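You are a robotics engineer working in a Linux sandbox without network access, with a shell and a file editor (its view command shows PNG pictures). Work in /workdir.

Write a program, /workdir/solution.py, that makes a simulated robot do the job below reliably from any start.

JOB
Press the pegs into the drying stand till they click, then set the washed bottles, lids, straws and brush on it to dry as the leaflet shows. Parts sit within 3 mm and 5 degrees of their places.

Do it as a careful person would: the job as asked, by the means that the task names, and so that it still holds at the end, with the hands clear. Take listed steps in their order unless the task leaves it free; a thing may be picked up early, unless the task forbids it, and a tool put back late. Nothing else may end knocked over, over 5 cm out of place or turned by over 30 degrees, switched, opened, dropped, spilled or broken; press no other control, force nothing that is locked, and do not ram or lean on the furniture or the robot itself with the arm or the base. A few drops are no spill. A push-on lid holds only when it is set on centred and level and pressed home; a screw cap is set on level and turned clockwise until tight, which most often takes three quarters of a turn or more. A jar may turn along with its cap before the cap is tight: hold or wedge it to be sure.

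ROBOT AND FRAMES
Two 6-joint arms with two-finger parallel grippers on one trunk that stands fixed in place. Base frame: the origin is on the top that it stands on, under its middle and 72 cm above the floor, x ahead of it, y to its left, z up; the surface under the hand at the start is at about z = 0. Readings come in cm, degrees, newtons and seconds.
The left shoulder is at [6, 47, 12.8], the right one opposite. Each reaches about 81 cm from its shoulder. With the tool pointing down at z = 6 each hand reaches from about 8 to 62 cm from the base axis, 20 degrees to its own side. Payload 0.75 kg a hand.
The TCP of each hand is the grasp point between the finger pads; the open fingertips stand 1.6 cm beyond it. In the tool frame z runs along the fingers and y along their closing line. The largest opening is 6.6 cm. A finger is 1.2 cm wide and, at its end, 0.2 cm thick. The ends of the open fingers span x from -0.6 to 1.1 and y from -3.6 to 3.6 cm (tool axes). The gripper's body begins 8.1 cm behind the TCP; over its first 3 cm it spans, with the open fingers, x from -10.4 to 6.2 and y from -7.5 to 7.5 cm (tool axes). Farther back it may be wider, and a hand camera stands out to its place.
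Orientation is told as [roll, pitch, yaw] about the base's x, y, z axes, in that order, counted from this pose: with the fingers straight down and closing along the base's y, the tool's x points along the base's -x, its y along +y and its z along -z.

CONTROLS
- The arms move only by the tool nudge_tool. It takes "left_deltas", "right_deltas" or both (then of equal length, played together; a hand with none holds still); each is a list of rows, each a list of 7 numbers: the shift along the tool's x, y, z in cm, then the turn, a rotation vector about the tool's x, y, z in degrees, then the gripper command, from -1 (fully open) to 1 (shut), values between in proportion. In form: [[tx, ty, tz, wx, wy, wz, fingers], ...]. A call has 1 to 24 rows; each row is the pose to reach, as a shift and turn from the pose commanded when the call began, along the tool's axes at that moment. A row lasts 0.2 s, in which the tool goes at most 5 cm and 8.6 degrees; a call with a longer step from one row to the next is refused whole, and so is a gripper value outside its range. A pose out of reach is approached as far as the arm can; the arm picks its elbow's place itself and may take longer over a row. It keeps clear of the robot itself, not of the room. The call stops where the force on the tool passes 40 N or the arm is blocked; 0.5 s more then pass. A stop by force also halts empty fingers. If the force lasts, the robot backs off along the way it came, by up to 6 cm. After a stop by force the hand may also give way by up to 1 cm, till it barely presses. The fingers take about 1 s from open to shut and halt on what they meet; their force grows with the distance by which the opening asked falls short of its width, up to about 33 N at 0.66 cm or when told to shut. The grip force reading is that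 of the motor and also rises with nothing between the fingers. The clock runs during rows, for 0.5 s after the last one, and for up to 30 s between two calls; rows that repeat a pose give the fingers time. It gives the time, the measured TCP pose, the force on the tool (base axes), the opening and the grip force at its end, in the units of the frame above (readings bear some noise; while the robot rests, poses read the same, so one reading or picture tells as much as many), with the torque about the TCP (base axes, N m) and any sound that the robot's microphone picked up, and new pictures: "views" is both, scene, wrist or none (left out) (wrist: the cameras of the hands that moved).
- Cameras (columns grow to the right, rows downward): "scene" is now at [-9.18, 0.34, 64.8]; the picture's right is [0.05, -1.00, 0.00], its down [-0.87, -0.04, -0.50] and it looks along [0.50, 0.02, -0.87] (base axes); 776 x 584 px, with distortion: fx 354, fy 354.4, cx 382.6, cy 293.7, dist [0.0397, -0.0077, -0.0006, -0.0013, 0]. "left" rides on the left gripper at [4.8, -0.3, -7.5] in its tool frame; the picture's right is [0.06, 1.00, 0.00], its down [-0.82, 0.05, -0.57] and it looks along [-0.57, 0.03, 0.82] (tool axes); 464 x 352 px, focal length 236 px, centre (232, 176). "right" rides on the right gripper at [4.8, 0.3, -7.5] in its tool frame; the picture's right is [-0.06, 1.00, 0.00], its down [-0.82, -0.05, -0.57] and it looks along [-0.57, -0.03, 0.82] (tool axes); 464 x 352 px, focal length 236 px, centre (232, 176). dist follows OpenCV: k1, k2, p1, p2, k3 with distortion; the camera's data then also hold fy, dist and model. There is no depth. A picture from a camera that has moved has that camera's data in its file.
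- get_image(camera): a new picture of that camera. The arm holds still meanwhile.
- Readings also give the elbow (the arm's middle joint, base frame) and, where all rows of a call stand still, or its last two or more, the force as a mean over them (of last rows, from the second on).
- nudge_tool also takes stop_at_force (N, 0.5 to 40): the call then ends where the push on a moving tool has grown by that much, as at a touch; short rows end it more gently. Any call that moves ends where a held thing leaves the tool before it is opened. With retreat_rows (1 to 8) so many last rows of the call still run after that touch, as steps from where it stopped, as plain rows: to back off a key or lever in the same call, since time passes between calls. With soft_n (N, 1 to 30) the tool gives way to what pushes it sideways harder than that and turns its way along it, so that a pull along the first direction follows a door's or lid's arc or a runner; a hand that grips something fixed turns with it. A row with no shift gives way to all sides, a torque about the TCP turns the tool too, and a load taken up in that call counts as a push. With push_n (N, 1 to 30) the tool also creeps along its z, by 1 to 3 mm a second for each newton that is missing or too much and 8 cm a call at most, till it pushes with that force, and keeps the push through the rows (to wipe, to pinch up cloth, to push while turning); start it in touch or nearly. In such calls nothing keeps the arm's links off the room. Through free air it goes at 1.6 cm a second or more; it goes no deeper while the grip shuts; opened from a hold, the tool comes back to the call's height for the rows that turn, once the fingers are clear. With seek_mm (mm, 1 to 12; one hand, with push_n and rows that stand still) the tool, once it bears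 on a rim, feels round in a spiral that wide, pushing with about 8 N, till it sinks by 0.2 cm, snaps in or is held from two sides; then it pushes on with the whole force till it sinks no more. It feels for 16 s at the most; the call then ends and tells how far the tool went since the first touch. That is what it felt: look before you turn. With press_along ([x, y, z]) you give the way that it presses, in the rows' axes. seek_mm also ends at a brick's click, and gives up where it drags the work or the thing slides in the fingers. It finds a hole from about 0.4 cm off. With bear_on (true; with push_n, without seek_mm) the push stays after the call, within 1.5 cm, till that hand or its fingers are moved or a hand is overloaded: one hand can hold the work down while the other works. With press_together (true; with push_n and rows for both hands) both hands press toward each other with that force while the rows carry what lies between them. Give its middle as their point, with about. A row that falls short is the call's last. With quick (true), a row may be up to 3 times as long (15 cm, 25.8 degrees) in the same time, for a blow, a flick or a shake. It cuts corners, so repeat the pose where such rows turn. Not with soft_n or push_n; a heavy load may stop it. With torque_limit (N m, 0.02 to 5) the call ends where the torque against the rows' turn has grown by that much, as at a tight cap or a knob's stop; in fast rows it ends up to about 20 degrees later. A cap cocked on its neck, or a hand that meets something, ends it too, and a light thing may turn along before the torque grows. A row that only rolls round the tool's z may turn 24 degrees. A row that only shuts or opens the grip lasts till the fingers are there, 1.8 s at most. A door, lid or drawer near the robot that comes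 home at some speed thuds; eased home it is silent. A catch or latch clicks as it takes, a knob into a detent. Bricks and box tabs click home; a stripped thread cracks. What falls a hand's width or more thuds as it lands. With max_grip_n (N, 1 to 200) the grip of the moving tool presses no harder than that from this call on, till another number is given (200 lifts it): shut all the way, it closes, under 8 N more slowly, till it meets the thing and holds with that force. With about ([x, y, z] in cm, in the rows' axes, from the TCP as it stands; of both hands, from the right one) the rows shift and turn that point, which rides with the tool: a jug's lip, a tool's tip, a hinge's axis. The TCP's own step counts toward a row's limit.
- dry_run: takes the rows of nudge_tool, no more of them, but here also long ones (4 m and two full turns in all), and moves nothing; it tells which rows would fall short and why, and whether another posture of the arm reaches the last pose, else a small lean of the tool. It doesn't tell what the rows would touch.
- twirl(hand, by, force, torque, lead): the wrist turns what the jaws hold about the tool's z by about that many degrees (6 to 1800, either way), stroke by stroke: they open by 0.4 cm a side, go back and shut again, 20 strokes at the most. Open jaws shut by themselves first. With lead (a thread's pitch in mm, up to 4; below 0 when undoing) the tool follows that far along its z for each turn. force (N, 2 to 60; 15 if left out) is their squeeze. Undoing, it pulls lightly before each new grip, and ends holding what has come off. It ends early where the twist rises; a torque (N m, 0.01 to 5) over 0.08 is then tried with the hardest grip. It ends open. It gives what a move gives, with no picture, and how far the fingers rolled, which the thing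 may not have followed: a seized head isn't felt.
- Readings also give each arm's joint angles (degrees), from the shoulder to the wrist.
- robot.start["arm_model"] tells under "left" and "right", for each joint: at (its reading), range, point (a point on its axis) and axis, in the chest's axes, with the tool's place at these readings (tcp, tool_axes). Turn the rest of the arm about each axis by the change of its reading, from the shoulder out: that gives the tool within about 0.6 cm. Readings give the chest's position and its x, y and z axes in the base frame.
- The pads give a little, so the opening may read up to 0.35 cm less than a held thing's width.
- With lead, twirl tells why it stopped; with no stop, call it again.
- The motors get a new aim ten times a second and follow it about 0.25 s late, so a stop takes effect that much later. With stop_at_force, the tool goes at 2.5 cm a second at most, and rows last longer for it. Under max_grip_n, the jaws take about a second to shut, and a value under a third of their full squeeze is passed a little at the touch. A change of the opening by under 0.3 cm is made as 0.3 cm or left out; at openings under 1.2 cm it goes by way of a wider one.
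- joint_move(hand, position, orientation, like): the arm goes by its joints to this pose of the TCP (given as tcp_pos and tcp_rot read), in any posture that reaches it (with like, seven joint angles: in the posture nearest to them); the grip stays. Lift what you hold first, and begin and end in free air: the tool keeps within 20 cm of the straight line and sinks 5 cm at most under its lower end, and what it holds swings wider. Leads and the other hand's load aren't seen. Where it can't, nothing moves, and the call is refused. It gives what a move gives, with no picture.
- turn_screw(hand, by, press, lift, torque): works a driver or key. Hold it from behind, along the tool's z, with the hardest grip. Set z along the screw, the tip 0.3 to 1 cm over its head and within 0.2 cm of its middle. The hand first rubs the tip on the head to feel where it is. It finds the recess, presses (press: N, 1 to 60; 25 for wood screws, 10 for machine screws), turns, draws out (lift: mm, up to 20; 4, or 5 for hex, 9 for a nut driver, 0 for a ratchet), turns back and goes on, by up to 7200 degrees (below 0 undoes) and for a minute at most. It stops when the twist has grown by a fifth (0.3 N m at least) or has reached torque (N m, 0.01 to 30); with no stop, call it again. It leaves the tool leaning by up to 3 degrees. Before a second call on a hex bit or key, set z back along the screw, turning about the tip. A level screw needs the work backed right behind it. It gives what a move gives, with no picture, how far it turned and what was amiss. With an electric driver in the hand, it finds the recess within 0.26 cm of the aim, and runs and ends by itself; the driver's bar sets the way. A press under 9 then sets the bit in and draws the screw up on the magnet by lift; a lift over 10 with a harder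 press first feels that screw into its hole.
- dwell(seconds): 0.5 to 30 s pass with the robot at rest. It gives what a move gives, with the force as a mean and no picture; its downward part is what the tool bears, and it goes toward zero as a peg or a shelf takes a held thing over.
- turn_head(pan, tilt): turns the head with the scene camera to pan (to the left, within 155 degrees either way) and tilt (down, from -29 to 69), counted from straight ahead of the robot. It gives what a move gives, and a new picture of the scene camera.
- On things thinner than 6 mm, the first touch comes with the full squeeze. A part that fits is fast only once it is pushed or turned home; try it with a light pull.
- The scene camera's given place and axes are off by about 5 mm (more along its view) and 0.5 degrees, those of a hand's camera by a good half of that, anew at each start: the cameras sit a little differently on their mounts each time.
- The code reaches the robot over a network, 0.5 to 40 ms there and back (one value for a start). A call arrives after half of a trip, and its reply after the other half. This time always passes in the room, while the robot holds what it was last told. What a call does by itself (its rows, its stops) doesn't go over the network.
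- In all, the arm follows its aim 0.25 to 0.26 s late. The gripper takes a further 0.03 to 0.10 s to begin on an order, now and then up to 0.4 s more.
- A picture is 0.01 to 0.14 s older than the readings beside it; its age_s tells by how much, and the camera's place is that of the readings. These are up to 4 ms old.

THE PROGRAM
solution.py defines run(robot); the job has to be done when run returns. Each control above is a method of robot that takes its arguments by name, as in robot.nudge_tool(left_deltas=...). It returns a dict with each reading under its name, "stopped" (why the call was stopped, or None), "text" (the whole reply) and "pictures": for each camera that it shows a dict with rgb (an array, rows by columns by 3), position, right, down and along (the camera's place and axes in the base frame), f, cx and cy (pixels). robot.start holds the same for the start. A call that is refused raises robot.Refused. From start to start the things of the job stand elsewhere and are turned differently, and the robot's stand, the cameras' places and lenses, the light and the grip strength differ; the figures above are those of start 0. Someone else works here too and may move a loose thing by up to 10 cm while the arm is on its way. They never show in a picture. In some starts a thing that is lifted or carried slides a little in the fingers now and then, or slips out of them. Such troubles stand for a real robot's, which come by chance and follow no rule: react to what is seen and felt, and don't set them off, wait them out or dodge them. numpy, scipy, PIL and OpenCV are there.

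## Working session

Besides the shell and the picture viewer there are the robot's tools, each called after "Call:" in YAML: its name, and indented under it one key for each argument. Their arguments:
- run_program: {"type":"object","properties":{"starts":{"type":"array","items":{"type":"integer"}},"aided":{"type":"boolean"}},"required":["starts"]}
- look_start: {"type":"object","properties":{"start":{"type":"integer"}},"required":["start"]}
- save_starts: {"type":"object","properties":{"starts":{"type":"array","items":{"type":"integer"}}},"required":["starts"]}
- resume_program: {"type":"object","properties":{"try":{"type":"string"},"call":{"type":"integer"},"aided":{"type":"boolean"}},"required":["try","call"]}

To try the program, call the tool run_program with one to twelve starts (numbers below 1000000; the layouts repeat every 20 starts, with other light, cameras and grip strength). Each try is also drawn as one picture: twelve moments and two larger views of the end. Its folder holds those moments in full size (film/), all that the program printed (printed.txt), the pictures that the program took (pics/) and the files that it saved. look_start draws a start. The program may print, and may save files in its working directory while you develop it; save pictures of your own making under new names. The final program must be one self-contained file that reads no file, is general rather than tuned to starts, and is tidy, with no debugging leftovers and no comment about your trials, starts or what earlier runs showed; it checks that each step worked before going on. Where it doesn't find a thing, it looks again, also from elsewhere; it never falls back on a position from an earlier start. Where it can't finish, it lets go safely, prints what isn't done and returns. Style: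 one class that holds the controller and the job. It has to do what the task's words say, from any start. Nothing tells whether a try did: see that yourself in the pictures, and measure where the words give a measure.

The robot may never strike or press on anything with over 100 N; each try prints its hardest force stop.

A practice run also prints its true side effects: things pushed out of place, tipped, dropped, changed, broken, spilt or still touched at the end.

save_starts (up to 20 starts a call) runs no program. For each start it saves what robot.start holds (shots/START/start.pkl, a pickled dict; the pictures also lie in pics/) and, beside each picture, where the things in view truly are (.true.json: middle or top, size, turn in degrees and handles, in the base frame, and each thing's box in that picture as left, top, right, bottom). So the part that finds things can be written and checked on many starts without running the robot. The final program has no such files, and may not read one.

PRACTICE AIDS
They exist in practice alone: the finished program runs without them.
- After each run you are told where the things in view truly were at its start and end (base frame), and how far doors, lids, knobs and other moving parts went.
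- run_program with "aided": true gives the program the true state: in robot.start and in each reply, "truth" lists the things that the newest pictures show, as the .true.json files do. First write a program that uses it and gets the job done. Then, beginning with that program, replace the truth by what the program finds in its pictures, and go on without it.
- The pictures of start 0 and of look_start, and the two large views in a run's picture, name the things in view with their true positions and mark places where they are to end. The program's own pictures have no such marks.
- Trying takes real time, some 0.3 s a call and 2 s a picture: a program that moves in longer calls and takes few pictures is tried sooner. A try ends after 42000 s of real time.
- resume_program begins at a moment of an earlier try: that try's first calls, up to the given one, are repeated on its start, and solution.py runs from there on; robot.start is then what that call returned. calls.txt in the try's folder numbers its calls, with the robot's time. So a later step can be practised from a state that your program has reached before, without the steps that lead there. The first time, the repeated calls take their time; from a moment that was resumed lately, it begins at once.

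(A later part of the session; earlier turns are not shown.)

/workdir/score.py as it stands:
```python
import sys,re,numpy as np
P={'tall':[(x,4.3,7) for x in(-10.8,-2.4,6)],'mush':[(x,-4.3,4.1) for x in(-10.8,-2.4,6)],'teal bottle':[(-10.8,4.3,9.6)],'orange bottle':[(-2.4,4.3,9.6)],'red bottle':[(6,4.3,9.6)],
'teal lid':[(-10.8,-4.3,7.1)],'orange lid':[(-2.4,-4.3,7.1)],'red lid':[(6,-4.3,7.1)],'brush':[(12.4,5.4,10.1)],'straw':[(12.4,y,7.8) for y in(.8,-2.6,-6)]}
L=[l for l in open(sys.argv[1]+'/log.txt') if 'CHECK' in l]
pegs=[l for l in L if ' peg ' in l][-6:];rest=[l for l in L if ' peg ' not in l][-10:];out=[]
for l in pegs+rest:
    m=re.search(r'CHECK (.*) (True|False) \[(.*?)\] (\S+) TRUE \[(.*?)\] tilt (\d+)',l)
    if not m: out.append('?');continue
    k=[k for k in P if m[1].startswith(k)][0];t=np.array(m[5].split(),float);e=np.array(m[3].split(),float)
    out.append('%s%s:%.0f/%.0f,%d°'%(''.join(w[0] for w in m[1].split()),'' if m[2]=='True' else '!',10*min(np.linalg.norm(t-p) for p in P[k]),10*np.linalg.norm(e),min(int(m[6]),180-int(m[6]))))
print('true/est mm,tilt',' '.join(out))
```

```bash
cd /workdir && for s in 309 310 319; do echo "== $s"; grep -E "DROP|ADOPT|RESEAT|TRACE|Setback|Again|FOLLOW|SETAIM|Not done|Error|TEXT|END|missing \['" runs/024_start$s/log.txt | grep -v snap | cut -c1-220 | awk '{k=$0; sub(/^ *\[[0-9 s]*\]/,"",k); if (c[k]++<2) print}'; python3 score.py runs/024_start$s; done
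```

```text
== 309
DROPS /workdir/runs/024_start309 [(7, 1), (10, 1), (13, 1)]
[32 86s] ADOPT teal bottle [39.66 23.59  7.16] tilt 180 [([39.6, 23.3, 7.4], 0)]
[32 86s] ADOPT orange bottle [39.62 39.96  7.14] tilt 180 [([39.6, 39.7, 7.4], 0)]
[32 86s] ADOPT red bottle [39.57 31.73  7.23] tilt 179 [([39.6, 31.5, 7.4], 0)]
[32 86s] ADOPT tall peg [ 37.75 -42.24   6.28] tilt 0 [([37.6, -42.6, 6.6], 0)]
[32 86s] ADOPT tall peg [ 39.51 -27.34   6.29] tilt 0 [([39.4, -27.7, 6.6], 0)]
[32 86s] ADOPT tall peg [ 38.63 -34.8    6.33] tilt 1 [([38.5, -35.1, 6.6], 0)]
[32 86s] ADOPT mushroom peg [ 29.34 -41.33   3.4 ] tilt 0 []
[32 86s] ADOPT mushroom peg [ 31.07 -26.35   3.43] tilt 1 [([31.0, -26.7, 3.7], 0)]
[32 86s] ADOPT mushroom peg [ 30.19 -33.85   3.42] tilt 0 [([30.1, -34.1, 3.7], 0)]
[32 86s] ADOPT teal lid [31.78 31.82  1.84] tilt 0 [([31.8, 31.5, 2.1], 0)]
[32 86s] ADOPT orange lid [31.82 23.6   1.88] tilt 0 [([31.8, 23.3, 2.1], 0)]
[32 86s] ADOPT red lid [31.81 39.96  1.8 ] tilt 0 [([31.8, 39.7, 2.1], 0)]
[32 86s] ADOPT brush [ 22.4  -32.8    2.31] tilt 94 [([22.3, -33.1, 2.5], 94)]
[32 86s] ADOPT straw [23.07 31.73  1.8 ] tilt 91 [([19.9, 31.5, 1.8], 90), ([23.1, 31.5, 1.8], 90), ([26.3, 31.5, 1.8], 90)]
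[32 86s] ADOPT straw [26.28 31.71  1.8 ] tilt 91 [([23.1, 31.5, 1.8], 90), ([26.3, 31.5, 1.8], 90)]
[32 86s] ADOPT straw [19.87 31.7   1.74] tilt 90 [([19.9, 31.5, 1.8], 90), ([23.1, 31.5, 1.8], 90)]
[322 670s] ADOPT red lid [32.02 40.14  0.82] tilt 152 [([31.8, 39.7, 2.1], 0)]
[334 709s] DROP orange bottle from [38.4  31.06 17.71] axis [-0.    0.25 -0.97]
[338 719s] FOLLOW left from [ 51.  -6. 132. -65.  62. 105.] goal [ 93.5   2.8 129.9 -22.1  70.9 -35.8] at [ 74.4  -3.8 129.5 -46.7  67.2  27.4] [0.3 0.8 1.2] n 31
[338 719s] TRACE fill > carry_to > put > travel > follow > play
Setback: the orange bottle has slipped in the left hand
[342 728s] ADOPT orange bottle [38.21 33.94  7.24] tilt 179 [([38.2, 33.6, 7.4], 0)]
[365 786s] ADOPT orange bottle [38.14 33.9   7.31] tilt 180 [([38.2, 33.6, 7.4], 0)]
[481 1042s] ADOPT red lid [31.77 39.88  1.89] tilt 0 [([31.8, 39.7, 2.1], 0)]
[524 1131s] DROP orange lid from [31.26 22.92  5.6 ] axis [-0.01 -0.1   1.  ]
[528 1142s] FOLLOW left from [ 27.   5. 121.  37.  56. -97.] goal [ 77.2  13.2  98.4 -21.2  51.2  65.3] at [ 66.  -16.2 115.8 -24.6  50.3  10. ] [ 2.1 -2.4 -1.4] n 34
[528 1142s] TRACE fill > carry_to > put > travel > follow > play
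Setback: the orange lid has slipped in the left hand
[534 1156s] ADOPT orange lid [31.89 23.86  1.37] tilt 92 [([31.4, 23.5, 2.1], 0)]
[536 1161s] ADOPT orange lid [31.42 23.66  1.9 ] tilt 0 [([31.4, 23.5, 2.1], 0)]
[637 1363s] TRACE fill > pick > confirm
Setback: the brush is not seen where it should be
   [640] TEXT ['stopped in row 11 (right hand): the force on the tool passed its limit at 48 N (the readings are from after the stop); the commanded pose is now the measured one']
[641 1371s] FOLLOW right from [29. 16. 96. 55. 84. 69.] goal [ 57.4  66.6 109.1  61.6 143.3   7.1] at [ 39.8  35.6 101.   59.  111.   44.3] [1.5 1.3 6. ] n 1
   [644] TEXT ['stopped in row 5 (right hand): the force on the tool passed its limit at 71 N (the readings are from after the stop); the commanded pose is now the measured one']
[645 1376s] FOLLOW right from [ 40.  32. 100.  60. 112.  49.] goal [ 57.4  66.6 109.1  61.6 143.3   7.1] at [ 42.1  37.6 101.3  62.6 120.1  44.9] [ 0.7 -0.2  7. ] n 1
   [648] TEXT ['right hand out of reach, approached as far as the arm can: row 2 (row 2: joint 5 at its end (1 is at the shoulder); short by 0.3 cm and 2.0 degrees)', 'stopped in row 3 (right hand): the force on the tool
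[649 1381s] FOLLOW right from [ 42.  35. 101.  64. 121.  49.] goal [ 57.4  66.6 109.1  61.6 143.3   7.1] at [ 44.   38.7 102.3  64.8 124.6  45.2] [1.1 0.2 7.3] n 1
[650 1382s] TRACE fill > free_hand > draw_out > glide
Setback: the right arm cannot go straight to its pose
[654 1388s] TRACE fill > free_hand > draw_out > glide
Setback: the right arm cannot go straight to its pose
   [685] TEXT ['right hand out of reach, approached as far as the arm can: row 1 (row 1: joint 5 at its end (1 is at the shoulder); short by 1.1 cm and 2.0 degrees)']
[685 1428s] FOLLOW right from [ 44.  36. 102.  64. 124.  50.] goal [ 57.4  66.6 109.1  61.6 143.3   7.1] at [ 45.   36.4 102.3  64.5 125.2  46.8] [4.4 6.7 2.4] n 1
[791 1576s] FOLLOW left from [ 89.  39.  49. -35.  77.  83.] goal [ -24.5  -21.7  104.2   25.6  105.2 -106.7] at [ -19.7  -20.1  109.    26.1  100.9 -107.8] [-1.1  0.5 -0.5] n 3
[791 1576s] TRACE check > park > travel > follow
Setback: the left arm does not get where it is sent
   [932] TEXT ['the right forearm leant on something, up to 9 N']
   [933] TEXT ['the right forearm leant on something, up to 10 N']
   [934] TEXT ['the right forearm leant on something, up to 10 N']
   [935] TEXT ['the right forearm leant on something, up to 11 N']
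   [936] TEXT ['the right forearm leant on something, up to 9 N']
   [940] TEXT ['the right forearm leant on something, up to 11 N']
   [958] TEXT ['right hand out of reach, approached as far as the arm can: row 11 (row 11: joint 5 at its end (1 is at the shoulder); short by 1.2 cm and 7.0 degrees)']
   [959] TEXT ['right hand out of reach, approached as far as the arm can: row 1 (row 1: joint 5 at its end (1 is at the shoulder); short by 0.8 cm and 5.0 degrees)']
[960 1826s] FOLLOW right from [ -17.  -21.   97.   14.  110. -102.] goal [ 75.5  75.4 117.4  19.6 165.3 -54.4] at [  8.6   7.  103.5  14.8 125.3 -88.6] [-1.8  0.2 -1.5] n 1
[960 1826s] TRACE fill > free_hand > lay_aside > travel > follow
Setback: the right arm does not get where it is sent
   [1072] TEXT ['right hand out of reach, approached as far as the arm can: row 2 (row 2: joint 5 at its end (1 is at the shoulder); short by 0.6 cm and 3.0 degrees)']
   [1073] TEXT ['right hand out of reach, approached as far as the arm can: row 1 (row 1: joint 5 at its end (1 is at the shoulder); short by 0.9 cm and 5.0 degrees)']
[1074 1975s] FOLLOW right from [  9.   6.  95.  10. 125. -87.] goal [ 75.5  75.4 117.4  19.6 165.3 -54.4] at [ 10.9   7.   95.9  10.5 125.3 -85.7] [ 0.1  0.5 -1. ] n 1
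Not done: brush, straw, straw, straw
[1122 2062s] END real 2486s
true/est mm,tilt tp:0/1,0° tp:0/1,0° tp:1/1,0° mp:1/1,0° mp:1/1,1° mp:1/1,1° rb:1/1,0° ob:1/1,0° tb:1/0,0° rl:1/1,0° ol:3/2,0° tl:2/2,0° b!:427/423,71° s!:443/510,90° s!:443/510,90° s!:443/510,90°
== 310
DROPS /workdir/runs/024_start310 [(0, 1), (3, 1), (6, 2), (12, 1)]
[33 86s] ADOPT teal bottle [39.44 23.39  7.24] tilt 180 [([39.6, 23.3, 7.4], 0)]
[33 86s] ADOPT orange bottle [39.28 39.81  7.19] tilt 179 [([39.6, 39.7, 7.4], 0)]
[33 86s] ADOPT red bottle [39.29 31.62  7.27] tilt 179 [([39.6, 31.5, 7.4], 0)]
[33 86s] ADOPT tall peg [ 38.18 -42.52   6.16] tilt 0 [([37.7, -42.6, 6.6], 0)]
[33 86s] ADOPT tall peg [ 35.91 -27.64   6.29] tilt 0 [([35.6, -27.8, 6.6], 0)]
[33 86s] ADOPT tall peg [ 37.05 -35.07   6.23] tilt 0 [([36.6, -35.2, 6.6], 0)]
[33 86s] ADOPT mushroom peg [ 29.77 -43.84   3.31] tilt 0 []
[33 86s] ADOPT mushroom peg [ 27.48 -28.95   3.36] tilt 0 [([27.2, -29.0, 3.7], 0)]
[33 86s] ADOPT mushroom peg [ 28.6  -36.39   3.34] tilt 0 [([28.2, -36.4, 3.7], 0)]
[33 86s] ADOPT teal lid [31.51 31.6   1.89] tilt 0 [([31.8, 31.5, 2.1], 0)]
[33 86s] ADOPT orange lid [31.62 23.4   1.86] tilt 0 [([31.8, 23.3, 2.1], 0)]
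[33 86s] ADOPT red lid [31.47 39.8   1.92] tilt 0 [([31.8, 39.7, 2.1], 0)]
[33 86s] ADOPT brush [ 20.81 -37.47   2.23] tilt 94 [([20.5, -37.4, 2.5], 94)]
[33 86s] ADOPT straw [22.81 31.44  1.81] tilt 90 [([19.9, 31.5, 1.8], 90), ([23.1, 31.5, 1.8], 90), ([26.3, 31.5, 1.8], 90)]
[33 86s] ADOPT straw [26.01 31.49  1.81] tilt 90 [([23.1, 31.5, 1.8], 90), ([26.3, 31.5, 1.8], 90)]
[33 86s] ADOPT straw [19.59 31.43  1.79] tilt 90 [([19.9, 31.5, 1.8], 90), ([23.1, 31.5, 1.8], 90)]
[48 127s] DROP tall peg from [35.2  -5.55 10.53] axis [0.15 0.01 0.99]
[52 135s] FOLLOW right from [ 60.  22.  88. -21.  59.  70.] goal [ 69.6  35.1  68.2 -12.   47.   33. ] at [ 69.7  34.9  68.8 -12.2  47.   33.2] [0.8 0.9 2.8] n 10
[52 135s] TRACE fill > carry_to > put > travel > follow > play
Setback: the tall peg has slipped in the right hand
[58 152s] ADOPT tall peg [42.3  -5.55  1.19] tilt 100 [([42.3, -5.7, 1.3], 99)]
[61 160s] ADOPT tall peg [42.31 -5.54  1.19] tilt 99 [([42.3, -5.7, 1.3], 99)]
[190 405s] DROP mushroom peg from [20.17 11.27 12.43] axis [-0.02 -0.08  1.  ]
[194 412s] FOLLOW right from [74. 29. 67.  6. 56.  1.] goal [73.2 33.1 67.5  6.5 55.9  1.1] at [73.  33.1 68.1  6.7 56.1  1. ] [-0.6 -2.2  1.1] n 3
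[194 412s] TRACE fill > carry_to > put > travel > follow > play
Setback: the mushroom peg has slipped in the right hand
[200 435s] ADOPT mushroom peg [25.84 12.02  1.97] tilt 83 [([25.9, 11.9, 2.0], 82)]
[203 443s] ADOPT mushroom peg [25.8  11.97  2.03] tilt 84 [([25.9, 11.9, 2.0], 82)]
[203 443s] TRACE fill > plan
Setback: there is no way to grip the mushroom peg
[204 447s] TRACE fill > plan
Setback: there is no way to grip the mushroom peg
[367 962s] DROP red bottle from [26.6   3.84 27.56] axis [0.31 0.17 0.94]
   [368] TEXT ['heard: thud']
[371 971s] FOLLOW left from [ 75.   3.  81. -31.  67.  72.] goal [ 81.3  23.   69.  -50.8  61.9  71.7] at [ 81.2  23.2  68.8 -50.5  61.7  71.2] [-0.3  8.9 -2.5] n 11
Setback: the red bottle has slipped in the left hand
[376 988s] ADOPT red bottle [17.8   9.94  4.04] tilt 84 [([18.0, 10.0, 4.1], 97)]
[379 998s] ADOPT red bottle [17.81  9.97  4.03] tilt 82 [([18.0, 10.0, 4.1], 97)]
[565 1388s] DROP brush from [ 26.83 -22.42  14.59] axis [0.73 0.39 0.55]
[569 1396s] FOLLOW right from [ 17.   4. 114.  57.  89. -54.] goal [  26.5   17.2  102.1   68.8   89.1 -118. ] at [  26.4   17.3  102.    68.7   89.3 -118. ] [-4.8 -1.9 -0.1] n 14
Setback: the brush has slipped in the right hand
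[575 1415s] ADOPT brush [ 18.77 -18.9    1.07] tilt 86 [([18.5, -18.8, 1.2], 86)]
[578 1425s] ADOPT brush [ 18.77 -18.87   1.18] tilt 86 [([18.5, -18.8, 1.2], 86)]
Not done: mushroom peg, mushroom peg, mushroom peg, red lid, orange lid, teal lid
[762 1835s] END real 2272s
true/est mm,tilt tp:1/1,0° tp:2/1,1° tp:1/1,0° mp!:60/71,82° mp!:60/139,82° mp!:60/219,82° rb:2/1,0° ob:2/1,1° tb:2/2,0° rl!:474/477,0° ol!:243/246,0° tl!:240/243,0° b:0/1,0° s:1/1,0° s:1/2,0° s:1/1,0°
== 319
DROPS /workdir/runs/024_start319 [(4, 1), (9, 1), (11, 1), (14, 1)]
[33 87s] ADOPT teal bottle [39.28 23.63  7.2 ] tilt 180 [([39.4, 23.2, 7.4], 0)]
[33 87s] ADOPT orange bottle [39.16 40.13  7.08] tilt 179 [([39.3, 39.6, 7.4], 0)]
[33 87s] ADOPT red bottle [39.12 31.87  7.25] tilt 180 [([39.4, 31.4, 7.4], 0)]
[33 87s] ADOPT tall peg [ 37.14 -40.6    6.25] tilt 0 [([36.7, -41.0, 6.6], 0)]
[33 87s] ADOPT tall peg [ 36.42 -33.13   6.29] tilt 0 [([36.1, -33.5, 6.6], 0)]
[33 87s] ADOPT tall peg [ 35.74 -25.65   6.29] tilt 1 [([35.4, -26.1, 6.6], 0)]
[33 87s] ADOPT mushroom peg [ 28.69 -41.41   3.35] tilt 0 []
[33 87s] ADOPT mushroom peg [ 27.97 -33.95   3.39] tilt 1 [([27.6, -34.3, 3.7], 0)]
[33 87s] ADOPT mushroom peg [ 27.24 -26.44   3.44] tilt 0 [([27.0, -26.8, 3.7], 0)]
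[33 87s] ADOPT teal lid [31.35 31.88  1.83] tilt 0 [([31.6, 31.4, 2.1], 0)]
[33 87s] ADOPT orange lid [31.47 23.67  1.83] tilt 0 [([31.6, 23.2, 2.1], 0)]
[33 87s] ADOPT red lid [31.3  40.11  1.83] tilt 0 [([31.5, 39.6, 2.1], 0)]
[33 87s] ADOPT brush [ 20.11 -34.5    2.24] tilt 95 [([19.8, -34.8, 2.5], 94)]
[33 87s] ADOPT straw [22.61 31.76  1.74] tilt 90 [([19.7, 31.4, 1.8], 90), ([22.9, 31.4, 1.8], 90), ([26.1, 31.4, 1.8], 90)]
[33 87s] ADOPT straw [25.79 31.78  1.72] tilt 90 [([22.9, 31.4, 1.8], 90), ([26.1, 31.4, 1.8], 90)]
[33 87s] ADOPT straw [19.39 31.76  1.71] tilt 90 [([19.7, 31.4, 1.8], 90), ([22.9, 31.4, 1.8], 90)]
[191 385s] DROP mushroom peg from [ 29.77 -30.03  13.3 ] axis [-0.03  0.08  1.  ]
   [192] TEXT ['heard: thud']
[195 395s] FOLLOW right from [  23.   -6.  112.   17.   85. -111.] goal [ 69.6  18.2  92.2  11.4  49.7 -32.2] at [ 69.8  18.3  92.1  11.4  49.7 -32. ] [0.5 0.5 3.1] n 21
[195 395s] TRACE fill > carry_to > put > travel > follow > play
Setback: the mushroom peg has slipped in the right hand
[201 415s] ADOPT mushroom peg [ 20.62 -31.16   1.48] tilt 82 [([20.2, -31.2, 1.6], 82)]
[204 423s] ADOPT mushroom peg [ 20.56 -31.09   1.7 ] tilt 82 [([20.2, -31.2, 1.6], 82)]
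[204 423s] TRACE fill > plan
Setback: there is no way to grip the mushroom peg
[205 427s] TRACE fill > plan
Setback: there is no way to grip the mushroom peg
[487 1170s] DROP teal lid from [18.95  9.29 18.28] axis [-0.01 -0.    1.  ]
[491 1178s] FOLLOW left from [ 86.   1. 103. -32.  69.  80.] goal [ 85.8   4.7 112.4 -35.2  57.8  88.1] at [ 85.8   4.7 112.9 -35.4  57.5  88.6] [ 1.1 -2.   3.4] n 4
[491 1178s] TRACE fill > carry_to > put > travel > follow > play
Setback: the teal lid has slipped in the left hand
[497 1196s] ADOPT teal lid [23.43  0.85  2.93] tilt 86 [([23.4, 0.6, 3.1], 90)]
[500 1207s] ADOPT teal lid [23.52  0.85  2.75] tilt 89 [([23.4, 0.6, 3.1], 90)]
[560 1340s] RESEAT
[636 1490s] DROP straw from [27.78 24.11 23.29] axis [-0.79 -0.61  0.11]
[640 1499s] FOLLOW left from [ 66.  -0.  93. -26. 102.  92.] goal [  86.4   35.7   68.5  -56.1   54.  -101.7] at [ 74.9   6.8  82.8 -38.7  81.8  11.2] [-1.3  6.8 -2.3] n 48
Setback: the straw has slipped in the left hand
[645 1513s] ADOPT straw [27.34 24.34  0.95] tilt 90 [([27.5, 23.9, 0.8], 90)]
[647 1518s] ADOPT straw [27.33 24.33  0.76] tilt 91 [([27.5, 23.9, 0.8], 90)]
[656 1537s] TRACE fill > pick > grip
Setback: the fingers meet something beside the straw
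[690 1598s] RESEAT
Setback: there is no way to grip the straw
Setback: there is no way to grip the straw
Not done: mushroom peg, mushroom peg, red lid, orange lid, straw
[795 1946s] END real 2498s
true/est mm,tilt tp:1/2,0° tp:1/1,0° tp:1/1,0° mp:1/1,1° mp!:1/85,1° mp!:1/169,1° rb:1/0,0° ob:2/1,0° tb:1/0,0° rl!:478/481,0° ol!:251/253,0° tl:2/1,1° b:0/1,0° s:1/2,0° s:1/3,0° s!:1/34,0°
```

```bash
cd /workdir && grep -n -A14 "PLAN brush" runs/024_start306/log.txt | cut -c1-200 | head -30; grep -n -A14 "PLAN brush" runs/024_start309/log.txt | cut -c1-200 | head -30; cat show2.py; ls runs/024_start306 | grep -E "s059"; ls runs/024_start309 | grep -E "s063"
```

```text
494:[550 1263s] PLAN brush right cost 4.6 h 8.5 lean 65 at [ 22.02 -28.27   2.58] q [ 25. -14. 155.  45.  36.  75.] [  30.   26.  104.   64.   79. -129.]  0.3s
495-[560 1292s]   obs [('brush', 76.0, 1.0)] wrong []
496-[561 1294s]   glide [ 0.11 -0.04 -0.03] [ 0.9 -1.   4.8]
497-[562 1295s]   obs [('brush', 66.0, 1.0)] wrong []
498-[563 1297s]   glide [ 0.1   0.   -0.01] [ 0.  -1.6  3.9]
499-[565 1301s]   glide [-0.02  0.06  0.02] [ 0.8  1.9 -6.1]
500-[566 1301s]   obs [('brush', 41.0, 1.0)] wrong []
501-[569 1311s]   obs [('brush', 93.0, 0.95), ('stand', 147.0, 0.95)] wrong []
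502-[569 1311s]   held [ 0.09 -0.1   6.79] 1.1 p -65.1 s -0.7 [7.89 0.09 3.67] w 1.04 TRUE [12.29  5.34 17.  ] tilt 1
503-[570 1314s]   glide [ 0.06 -0.06  0.02] off [ 0.07 -0.13  5.22] 0.4 [1.1 0.4 1.7]
504-[571 1314s]   obs [('brush', 96.0, 0.95), ('stand', 144.0, 0.96)] wrong []
505-[571 1314s]   held [ 0.02 -0.15  5.25] 0.5 p -65.0 s -0.8 [7.84 0.1  3.65] w 1.04 TRUE [12.39  5.33 15.4 ] tilt 1
506-[572 1316s]   glide [ 0.03 -0.11 -0.06] off [ 0.02 -0.18  4.39] 0.5 [1.1 0.3 2.8]
507-[573 1318s]   glide [0.04 0.   0.07] off [0.02 0.03 5.67] 0.3 [ 1.4  0.4 -4. ]
508-[574 1319s]   glide [-0.04  0.03 -0.1 ] off [-0.01  0.01  5.  ] 0.2 [ 0.9 -1.   2.5]
--
519:[583 1334s] PLAN brush right cost 2.8 h 8.5 lean -55 at [ 31.5  -12.3    7.14] q [ 31.  22. 107.  61.  72.  54.] [ 32.  20. 107.  59.  68.  57.]  0.5s
520-[590 1348s]   obs [('brush', 35.0, 1.0)] wrong []
521-[591 1351s]   glide [ 0.07 -0.05 -0.04] [ 2.1 -0.5  2.3]
522-[592 1352s]   obs [('brush', 36.0, 0.92)] wrong []
523-[593 1354s]   glide [ 0.04  0.03 -0.  ] [-0.1 -0.1  3.1]
524-[595 1358s]   glide [-0.03  0.03 -0.17] [ 0.8  0.5 -5.5]
525-[596 1359s]   obs [('brush', 0.0, 0.0)] wrong [('brush', 20)]
526-[596 1359s]   obs [('brush', 0.0, 0.0)] wrong [('brush', 20)]
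527-[596 1359s] TRACE fill > pick > confirm
528-Setback: the brush is not seen where it should be
529-[598 1363s]   glide [ 0.08  0.04 -0.  ] [ 0.5  0.1 -5.2]
530-   [599] TEXT ['stopped in row 12 (right hand): the force on the tool passed its limit at 43 N (the readings are from after the stop); the commanded pose is now the measured one']
531-[600 1366s] FOLLOW right from [ 31.  14. 101.  57.  78.  66.] goal [ 62.   67.3 103.9  70.1 144.6  12.1] at [ 42.4  34.6 101.3  63.6 109.4  43.3] [1.3 1.4 8.6] n 1
532-[603 1370s] FOLLOW right from [ 42.  35. 101.  64. 109.  43.] goal [ 42.5  30.8 101.   64.9 111.   47.4] at [ 42.5  32.1 100.9  63.5 110.1  47.9] [-1.1 -1.5 -1.1] n 3
503:[594 1276s] PLAN brush right cost 5.5 h 8.5 lean 65 at [ 22.76 -30.34   2.59] q [ 12.  -7. 150.  42.  51.  81.] [  28.   26.  104.   64.   81. -128.]  0.3s
504-[603 1300s]   obs [('brush', 78.0, 1.0)] wrong []
505-[604 1302s]   glide [ 0.16 -0.02  0.03] [ 0.9 -0.5  4. ]
506-[605 1303s]   obs [('brush', 69.0, 1.0)] wrong []
507-[606 1305s]   glide [0.2  0.02 0.05] [ 1.6 -1.1  4.3]
508-[607 1306s]   glide [ 0.03  0.04 -0.01] [0.4 1.6 1.8]
509-[609 1310s]   glide [-0.06 -0.   -0.05] [ 0.2 -0.1 -6.2]
510-[610 1311s]   obs [('brush', 46.0, 1.0)] wrong []
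511-[613 1321s]   obs [('brush', 96.0, 0.92), ('stand', 130.0, 0.92)] wrong []
512-[613 1321s]   held [-0.08 -0.12  6.64] 0.8 p -64.4 s 1.0 [ 7.89 -0.15  3.77] w 1.06 TRUE [12.4  5.5 16.8] tilt 1
513-[614 1323s]   glide [ 0.1  -0.08 -0.01] off [ 0.16 -0.11  5.19] 0.4 [1.5 1.  3.6]
514-[615 1324s]   obs [('brush', 96.0, 0.96), ('stand', 130.0, 0.95)] wrong []
515-[615 1324s]   held [ 0.13 -0.09  5.22] 0.3 p -64.3 s 1.0 [ 7.86 -0.15  3.77] w 1.06 TRUE [12.5  5.7 15.3] tilt 0
516-[616 1326s]   glide [-0.04 -0.03  0.08] off [ 0.02 -0.03  4.53] 0.3 [2.5 0.8 3. ]
517-[617 1328s]   glide [ 0.06 -0.01 -0.03] off [ 0.04 -0.02  3.17] 0.2 [-0.6  1.2  3.4]
--
526:[624 1338s] PLAN brush right cost 2.9 h 8.5 lean -55 at [ 32.32 -13.23   7.17] q [ 29.  24. 102.  57.  77.  57.] [ 30.  22. 104.  57.  74.  58.]  0.4s
527-[631 1353s]   obs [('brush', 38.0, 0.95)] wrong []
528-[632 1356s]   glide [ 0.13 -0.11 -0.03] [2.9 0.3 3.3]
529-[633 1356s]   obs [('brush', 33.0, 0.91)] wrong []
530-[634 1358s]   glide [ 0.09  0.06 -0.04] [2.  0.2 2.8]
531-[636 1362s]   glide [-0.04  0.01 -0.14] [-0.1 -1.  -5.2]
532-[637 1363s]   obs [('brush', 0.0, 0.0)] wrong [('brush', 20)]
533-[637 1363s]   obs [('brush', 0.0, 0.0)] wrong [('brush', 20)]
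534-[637 1363s] TRACE fill > pick > confirm
535-Setback: the brush is not seen where it should be
536-[639 1367s]   glide [ 0.03  0.03 -0.14] [-0.1  0.1 -4.2]
537-   [640] TEXT ['stopped in row 11 (right hand): the force on the tool passed its limit at 48 N (the readings are from after the stop); the commanded pose is now the measured one']
538-[641 1371s] FOLLOW right from [29. 16. 96. 55. 84. 69.] goal [ 57.4  66.6 109.1  61.6 143.3   7.1] at [ 39.8  35.6 101.   59.  111.   44.3] [1.5 1.3 6. ] n 1
539-[643 1374s]   glide [ 0.05  0.24 -0.43] [-0.3  4.3 -8. ]
# show2.py run:n ... : hand view before fit with the focus part's edges
from devrun import *
import sys
rows=[]
for a in sys.argv[1:]:
    run,n=a.split(':');j,v=restore(run,int(n));j.loud=0
    rows.append(overlay(j,v[0]))
V.sheet(rows,cols=3,k=1,gain=1.15)
s0590.pkl
s0592.pkl
s0596.pkl
s0631.pkl
s0633.pkl
s0637.pkl
```

```bash
cd /workdir && python3 show2.py 024_start306:590 024_start306:592 024_start306:596 024_start309:631 024_start309:633 024_start309:637; sed -n 508,519p runs/024_start306/log.txt | cut -c1-200;  sed -n 517,526p runs/024_start309/log.txt | cut -c1-200; for s in 304 305 307 308 310 319; do echo == $s; grep -E "PLAN brush|FREE brush|CHECK brush|RESEAT" runs/024_start$s/log.txt | cut -c1-200; done
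```

```text
[574 1319s]   glide [-0.04  0.03 -0.1 ] off [-0.01  0.01  5.  ] 0.2 [ 0.9 -1.   2.5]
[575 1321s]   glide [-0.07 -0.01 -0.05] off [-0.07 -0.03  4.4 ] 0.1 [-0.5  1.   3.5]
[576 1323s]   glide [ 0.05  0.02 -0.15] off [ 0.06 -0.    3.05] 0.1 [ 0.8 -0.3  1.4]
[577 1324s]   obs [('brush', 88.0, 0.99), ('stand', 141.0, 0.94)] wrong []
[577 1324s]   held [0.07 0.01 3.09] 0.1 p -65.0 s -0.8 [7.8  0.1  3.65] w 1.04 TRUE [12.29  5.34 13.2 ] tilt 0
[578 1326s]   glide [ 0.04  0.02 -0.08] off [0.05 0.   0.52] 0.1 [ 1.8 -1.   2.6]
[579 1328s]   glide [-0.04  0.03  0.19] off [-0.04  0.05 -0.01] 0.1 [ 0.1 -1.1  4.7]
[581 1332s]   glide [ 0.14  0.08 -0.2 ] [ 0.5  0.6 -5.4]
[582 1332s]   obs [('brush', 101.0, 0.99), ('stand', 260.0, 0.94)] wrong []
[582 1332s] FREE brush [-0.08  0.07 -0.07] 3.0 stand [24.21 -0.61] TRUE [12.7   5.38 10.1 ] tilt 3
[583 1334s]   obs [] wrong []
[583 1334s] PLAN brush right cost 2.8 h 8.5 lean -55 at [ 31.5  -12.3    7.14] q [ 31.  22. 107.  61.  72.  54.] [ 32.  20. 107.  59.  68.  57.]  0.5s
[617 1328s]   glide [ 0.06 -0.01 -0.03] off [ 0.04 -0.02  3.17] 0.2 [-0.6  1.2  3.4]
[618 1329s]   obs [('brush', 90.0, 0.97), ('stand', 128.0, 0.94)] wrong []
[618 1329s]   held [ 0.04 -0.01  3.19] 0.2 p -64.3 s 1.0 [ 7.83 -0.15  3.76] w 1.06 TRUE [12.4  5.7 13.2] tilt 0
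[619 1331s]   glide [ 0.02  0.02 -0.06] off [0.02 0.02 0.54] 0.0 [ 2.2 -0.2  2. ]
[620 1333s]   glide [-0.01  0.07  0.24] off [-0.02  0.11  0.04] 0.3 [ 0.  -0.7  5.7]
[622 1337s]   glide [ 0.07  0.02 -0.14] [-1.3  0.  -4. ]
[623 1337s]   obs [('brush', 101.0, 0.98), ('stand', 237.0, 0.89)] wrong []
[623 1337s] FREE brush [-0.08  0.03 -0.05] 2.1 stand [26.6  -0.84] TRUE [12.5  5.8 10.1] tilt 2
[624 1338s]   obs [] wrong []
[624 1338s] PLAN brush right cost 2.9 h 8.5 lean -55 at [ 32.32 -13.23   7.17] q [ 29.  24. 102.  57.  77.  57.] [ 30.  22. 104.  57.  74.  58.]  0.4s
== 304
[581 1240s] PLAN brush right cost 5.9 h 8.5 lean 65 at [ 20.95 -31.7    2.59] q [ 10.  -9. 152.  40.  52.  78.] [  28.   24.  107.   64.   79. -129.]  0.3s
[609 1300s] FREE brush [ 0.    0.03 -0.08] 0.9 stand [25.   -1.87] TRUE [12.2   5.48 10.1 ] tilt 1
[753 1617s] CHECK brush True [ 0.08 -0.01 -0.07] 0.2 TRUE [12.4   5.47 10.1 ] tilt 0
== 305
[594 1256s] PLAN brush right cost 7.5 h 7.5 lean 65 at [ 20.68 -35.06   2.53] q [  4.  -7. 149.  33.  58.  69.] [  28.   25.  107.   70.   74. -127.]  0.3s
[623 1331s] PLAN brush right cost 7.1 h 7.5 lean -55 at [ 30.21 -20.34   2.54] q [ 61.  19. 107. -22.  66. 168.] [ 30.  24. 103.  60.  72.  59.]  0.3s
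[650 1386s] FREE brush [ 0.05 -0.08  0.02] 0.7 stand [25.9  -0.09] TRUE [12.32  5.65 10.1 ] tilt 1
[651 1387s] RESEAT
[651 1387s] PLAN brush right cost 3.1 h 9.5 lean 55 at [ 32.33 -12.1    7.24] q [  31.   24.   97.   57.   79. -118.] [  31.   21.  103.   60.   73. -117.]  0.5s
[677 1439s] FREE brush [-0.   -0.   -0.01] 1.2 stand [25.92 -0.04] TRUE [12.42  5.55 10.1 ] tilt 1
[740 1558s] RESEAT
[863 1831s] CHECK brush True [ 0.12 -0.02 -0.02] 0.8 TRUE [12.31  5.45 10.1 ] tilt 0
[908 1936s] CHECK brush True [ 0.09  0.01 -0.02] 0.8 TRUE [12.31  5.45 10.1 ] tilt 0
== 307
[556 1288s] PLAN brush right cost 6.7 h 7.5 lean 65 at [ 20.1  -33.23   2.55] q [  9.  -8. 150.  37.  58.  70.] [  29.   23.  110.   71.   74. -131.]  0.3s
[584 1348s] FREE brush [ 0.07 -0.02 -0.09] 1.5 stand [26.21  0.44] TRUE [12.26  5.37 10.1 ] tilt 1
[585 1349s] RESEAT
[585 1349s] PLAN brush right cost 2.8 h 8.5 lean 55 at [ 30.8  -12.13   7.13] q [ 75.  11. 121. -73.  53. 117.] [ 73.   8. 125. -77.  47. 117.]  0.6s
[615 1410s] FREE brush [-0.02 -0.04  0.08] 2.2 stand [26.21  0.49] TRUE [12.43  5.78 10.1 ] tilt 3
[712 1690s] CHECK brush True [ 0.   -0.06  0.06] 1.8 TRUE [12.43  5.78 10.1 ] tilt 3
[788 2021s] CHECK brush True [-0.01 -0.06  0.06] 2.0 TRUE [12.43  5.78 10.1 ] tilt 3
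[829 2284s] CHECK brush True [-0.03 -0.04  0.05] 2.1 TRUE [12.43  5.78 10.1 ] tilt 3
== 308
[593 1312s] PLAN brush right cost 4.8 h 8.5 lean 55 at [ 20.56 -34.51   2.53] q [ -3.   1. 146.  41.  67.  53.] [  30.   21.  104.   64.   76. -121.]  0.3s
[623 1387s] PLAN brush right cost 6.2 h 8.5 lean 65 at [ 33.3  -18.17   1.57] q [39. 40. 75. 19. 93. -7.] [ 77.  13. 124. -78.  61. 134.]  0.3s
[638 1416s] PLAN brush right cost 7.9 h 9.5 lean 65 at [ 33.33 -18.15   1.6 ] q [39. 42. 70. 19. 96. -7.] [ 77.  11. 125. -77.  60. 131.]  0.3s
[664 1459s] FREE brush [-0.07  0.02  0.05] 1.3 stand [25.64 -0.14] TRUE [12.52  5.34 10.1 ] tilt 1
[768 1691s] CHECK brush True [-0.01  0.04  0.02] 0.4 TRUE [12.32  5.33 10.1 ] tilt 0
== 310
[547 1340s] PLAN brush right cost 8.5 h 8.5 lean 65 at [ 20.56 -34.72   2.52] q [ -1.  -6. 148.  36.  64.  67.] [  27.   24.  106.   69.   84. -128.]  0.3s
[578 1425s] PLAN brush right cost 3.0 h 8.5 lean 55 at [ 15.9  -18.96   0.99] q [ 49.  17. 116.  30.  72.  38.] [ 75.   8. 123. -68.  55. 123.]  0.6s
[607 1480s] FREE brush [0.02 0.04 0.02] 0.8 stand [24.31 -0.02] TRUE [12.42  5.34 10.1 ] tilt 1
[734 1755s] CHECK brush True [0.07 0.04 0.03] 0.4 TRUE [12.42  5.44 10.1 ] tilt 0
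[748 1795s] CHECK brush True [0.1  0.05 0.03] 0.5 TRUE [12.42  5.44 10.1 ] tilt 0
[762 1835s] CHECK brush True [0.11 0.06 0.03] 0.5 TRUE [12.42  5.44 10.1 ] tilt 0
== 319
[530 1276s] PLAN brush right cost 9.1 h 8.5 lean 65 at [ 19.24 -32.03   2.6 ] q [ 10.  -8. 148.  31.  63.  70.] [  29.   26.  102.   64.   81. -125.]  0.3s
[559 1338s] FREE brush [ 0.02  0.02 -0.03] 1.5 stand [24.85  0.01] TRUE [12.58  5.3  10.1 ] tilt 1
[560 1340s] RESEAT
[560 1340s] PLAN brush right cost 2.9 h 8.5 lean -55 at [ 32.21 -11.39   7.2 ] q [ 31.  20. 107.  61.  69.  59.] [ 32.  23. 102.  57.  74.  61.]  0.5s
[586 1386s] FREE brush [ 0.02  0.05 -0.  ] 0.4 stand [24.82 -0.02] TRUE [12.3   5.44 10.1 ] tilt 0
[690 1598s] RESEAT
[749 1764s] CHECK brush True [ 0.03  0.05 -0.11] 0.2 TRUE [12.4   5.43 10.1 ] tilt 0
[772 1854s] CHECK brush True [-0.01  0.05 -0.12] 0.1 TRUE [12.4   5.43 10.1 ] tilt 0
[795 1946s] CHECK brush True [ 0.02  0.06 -0.12] 0.2 TRUE [12.4   5.43 10.1 ] tilt 0
```

View /workdir/v/a.png

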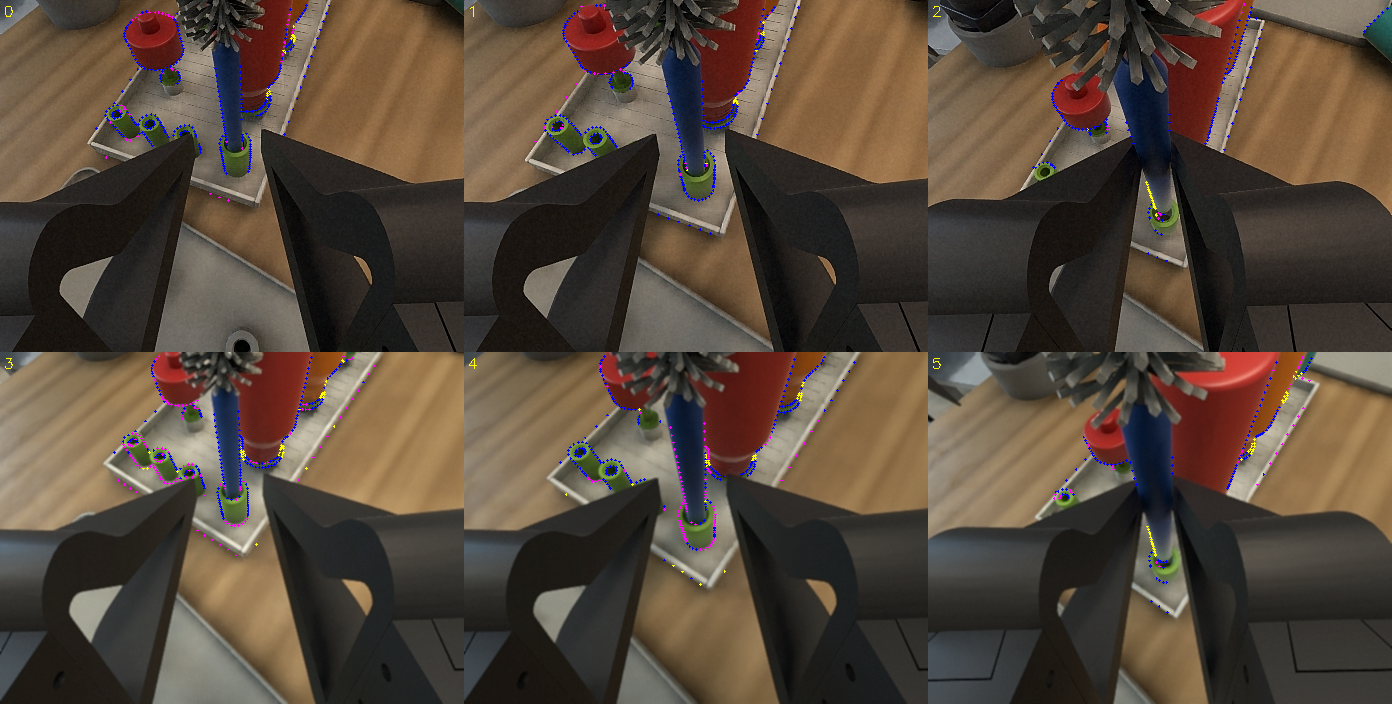

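```bash
cd /workdir && cat t20.py; cat ed.py; ls runs/024_start306/s04[23]* runs/024_start307/s046[12]* runs/024_start307/s068[01]* runs/024_start310/s020[23]* runs/024_start319/s020[34]* runs/024_start319/s06[4-6]*; python3 show2.py 024_start306:427 024_start307:462 024_start307:681 024_start310:203 024_start319:204 024_start319:647
```

```text
from devrun import *
for run in ('023_start212','023_start218'):
    j,v=restore(run,566);j.loud=0;j.observe(v)
    part=j.parts[12];place=j.places[12];g=j.grips_of(BRUSH)
    print(j.offset_from(part,place),j.lift_for(part),j.where(part))
    for hand in j.arms:
        for name,T,ob,rise in (('put',j.goal_pose(place),j.obstacles(hand,part,False),6.5),('pick',j.where(part),j.obstacles(hand,None,False),j.lift_for(part)),('pick w/o',j.where(part),j.obstacles(hand,part,False),j.lift_for(part))):
            c,t=j.grip_costs(hand,BRUSH,T,g.poses,g.width,rise,ob);print(hand,name,np.isfinite(c).sum(),c.min())
class F:
    def __init__(s,n): s.n=n;s.t=open(n).read()
    def __enter__(s): return s
    def __exit__(s,e,*a):
        if not e: open(s.n,'w').write(s.t)
    def r(s,a,b,n=1):
        assert s.t.count(a)>=1 and (n==0 or s.t.count(a)==n),(s.t.count(a),a)
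        s.t=s.t.replace(a,b)
    def between(s,a,b,new):
        i=s.t.index(a);k=s.t.index(b,i) if b else len(s.t);s.t=s.t[:i]+new+s.t[k:]
runs/024_start306/s0422.pkl
runs/024_start306/s0423.pkl
runs/024_start306/s0427.pkl
runs/024_start306/s0428.pkl
runs/024_start306/s0429.pkl
runs/024_start306/s0430.pkl
runs/024_start306/s0431.pkl
runs/024_start306/s0432.pkl
runs/024_start306/s0433.pkl
runs/024_start306/s0434.pkl
runs/024_start306/s0435.pkl
runs/024_start306/s0436.pkl
runs/024_start307/s0462.pkl
runs/024_start307/s0681.pkl
runs/024_start310/s0203.pkl
runs/024_start319/s0204.pkl
runs/024_start319/s0641.pkl
runs/024_start319/s0645.pkl
runs/024_start319/s0647.pkl
runs/024_start319/s0653.pkl
runs/024_start319/s0655.pkl
runs/024_start319/s0660.pkl
runs/024_start319/s0666.pkl
runs/024_start319/s0668.pkl
```

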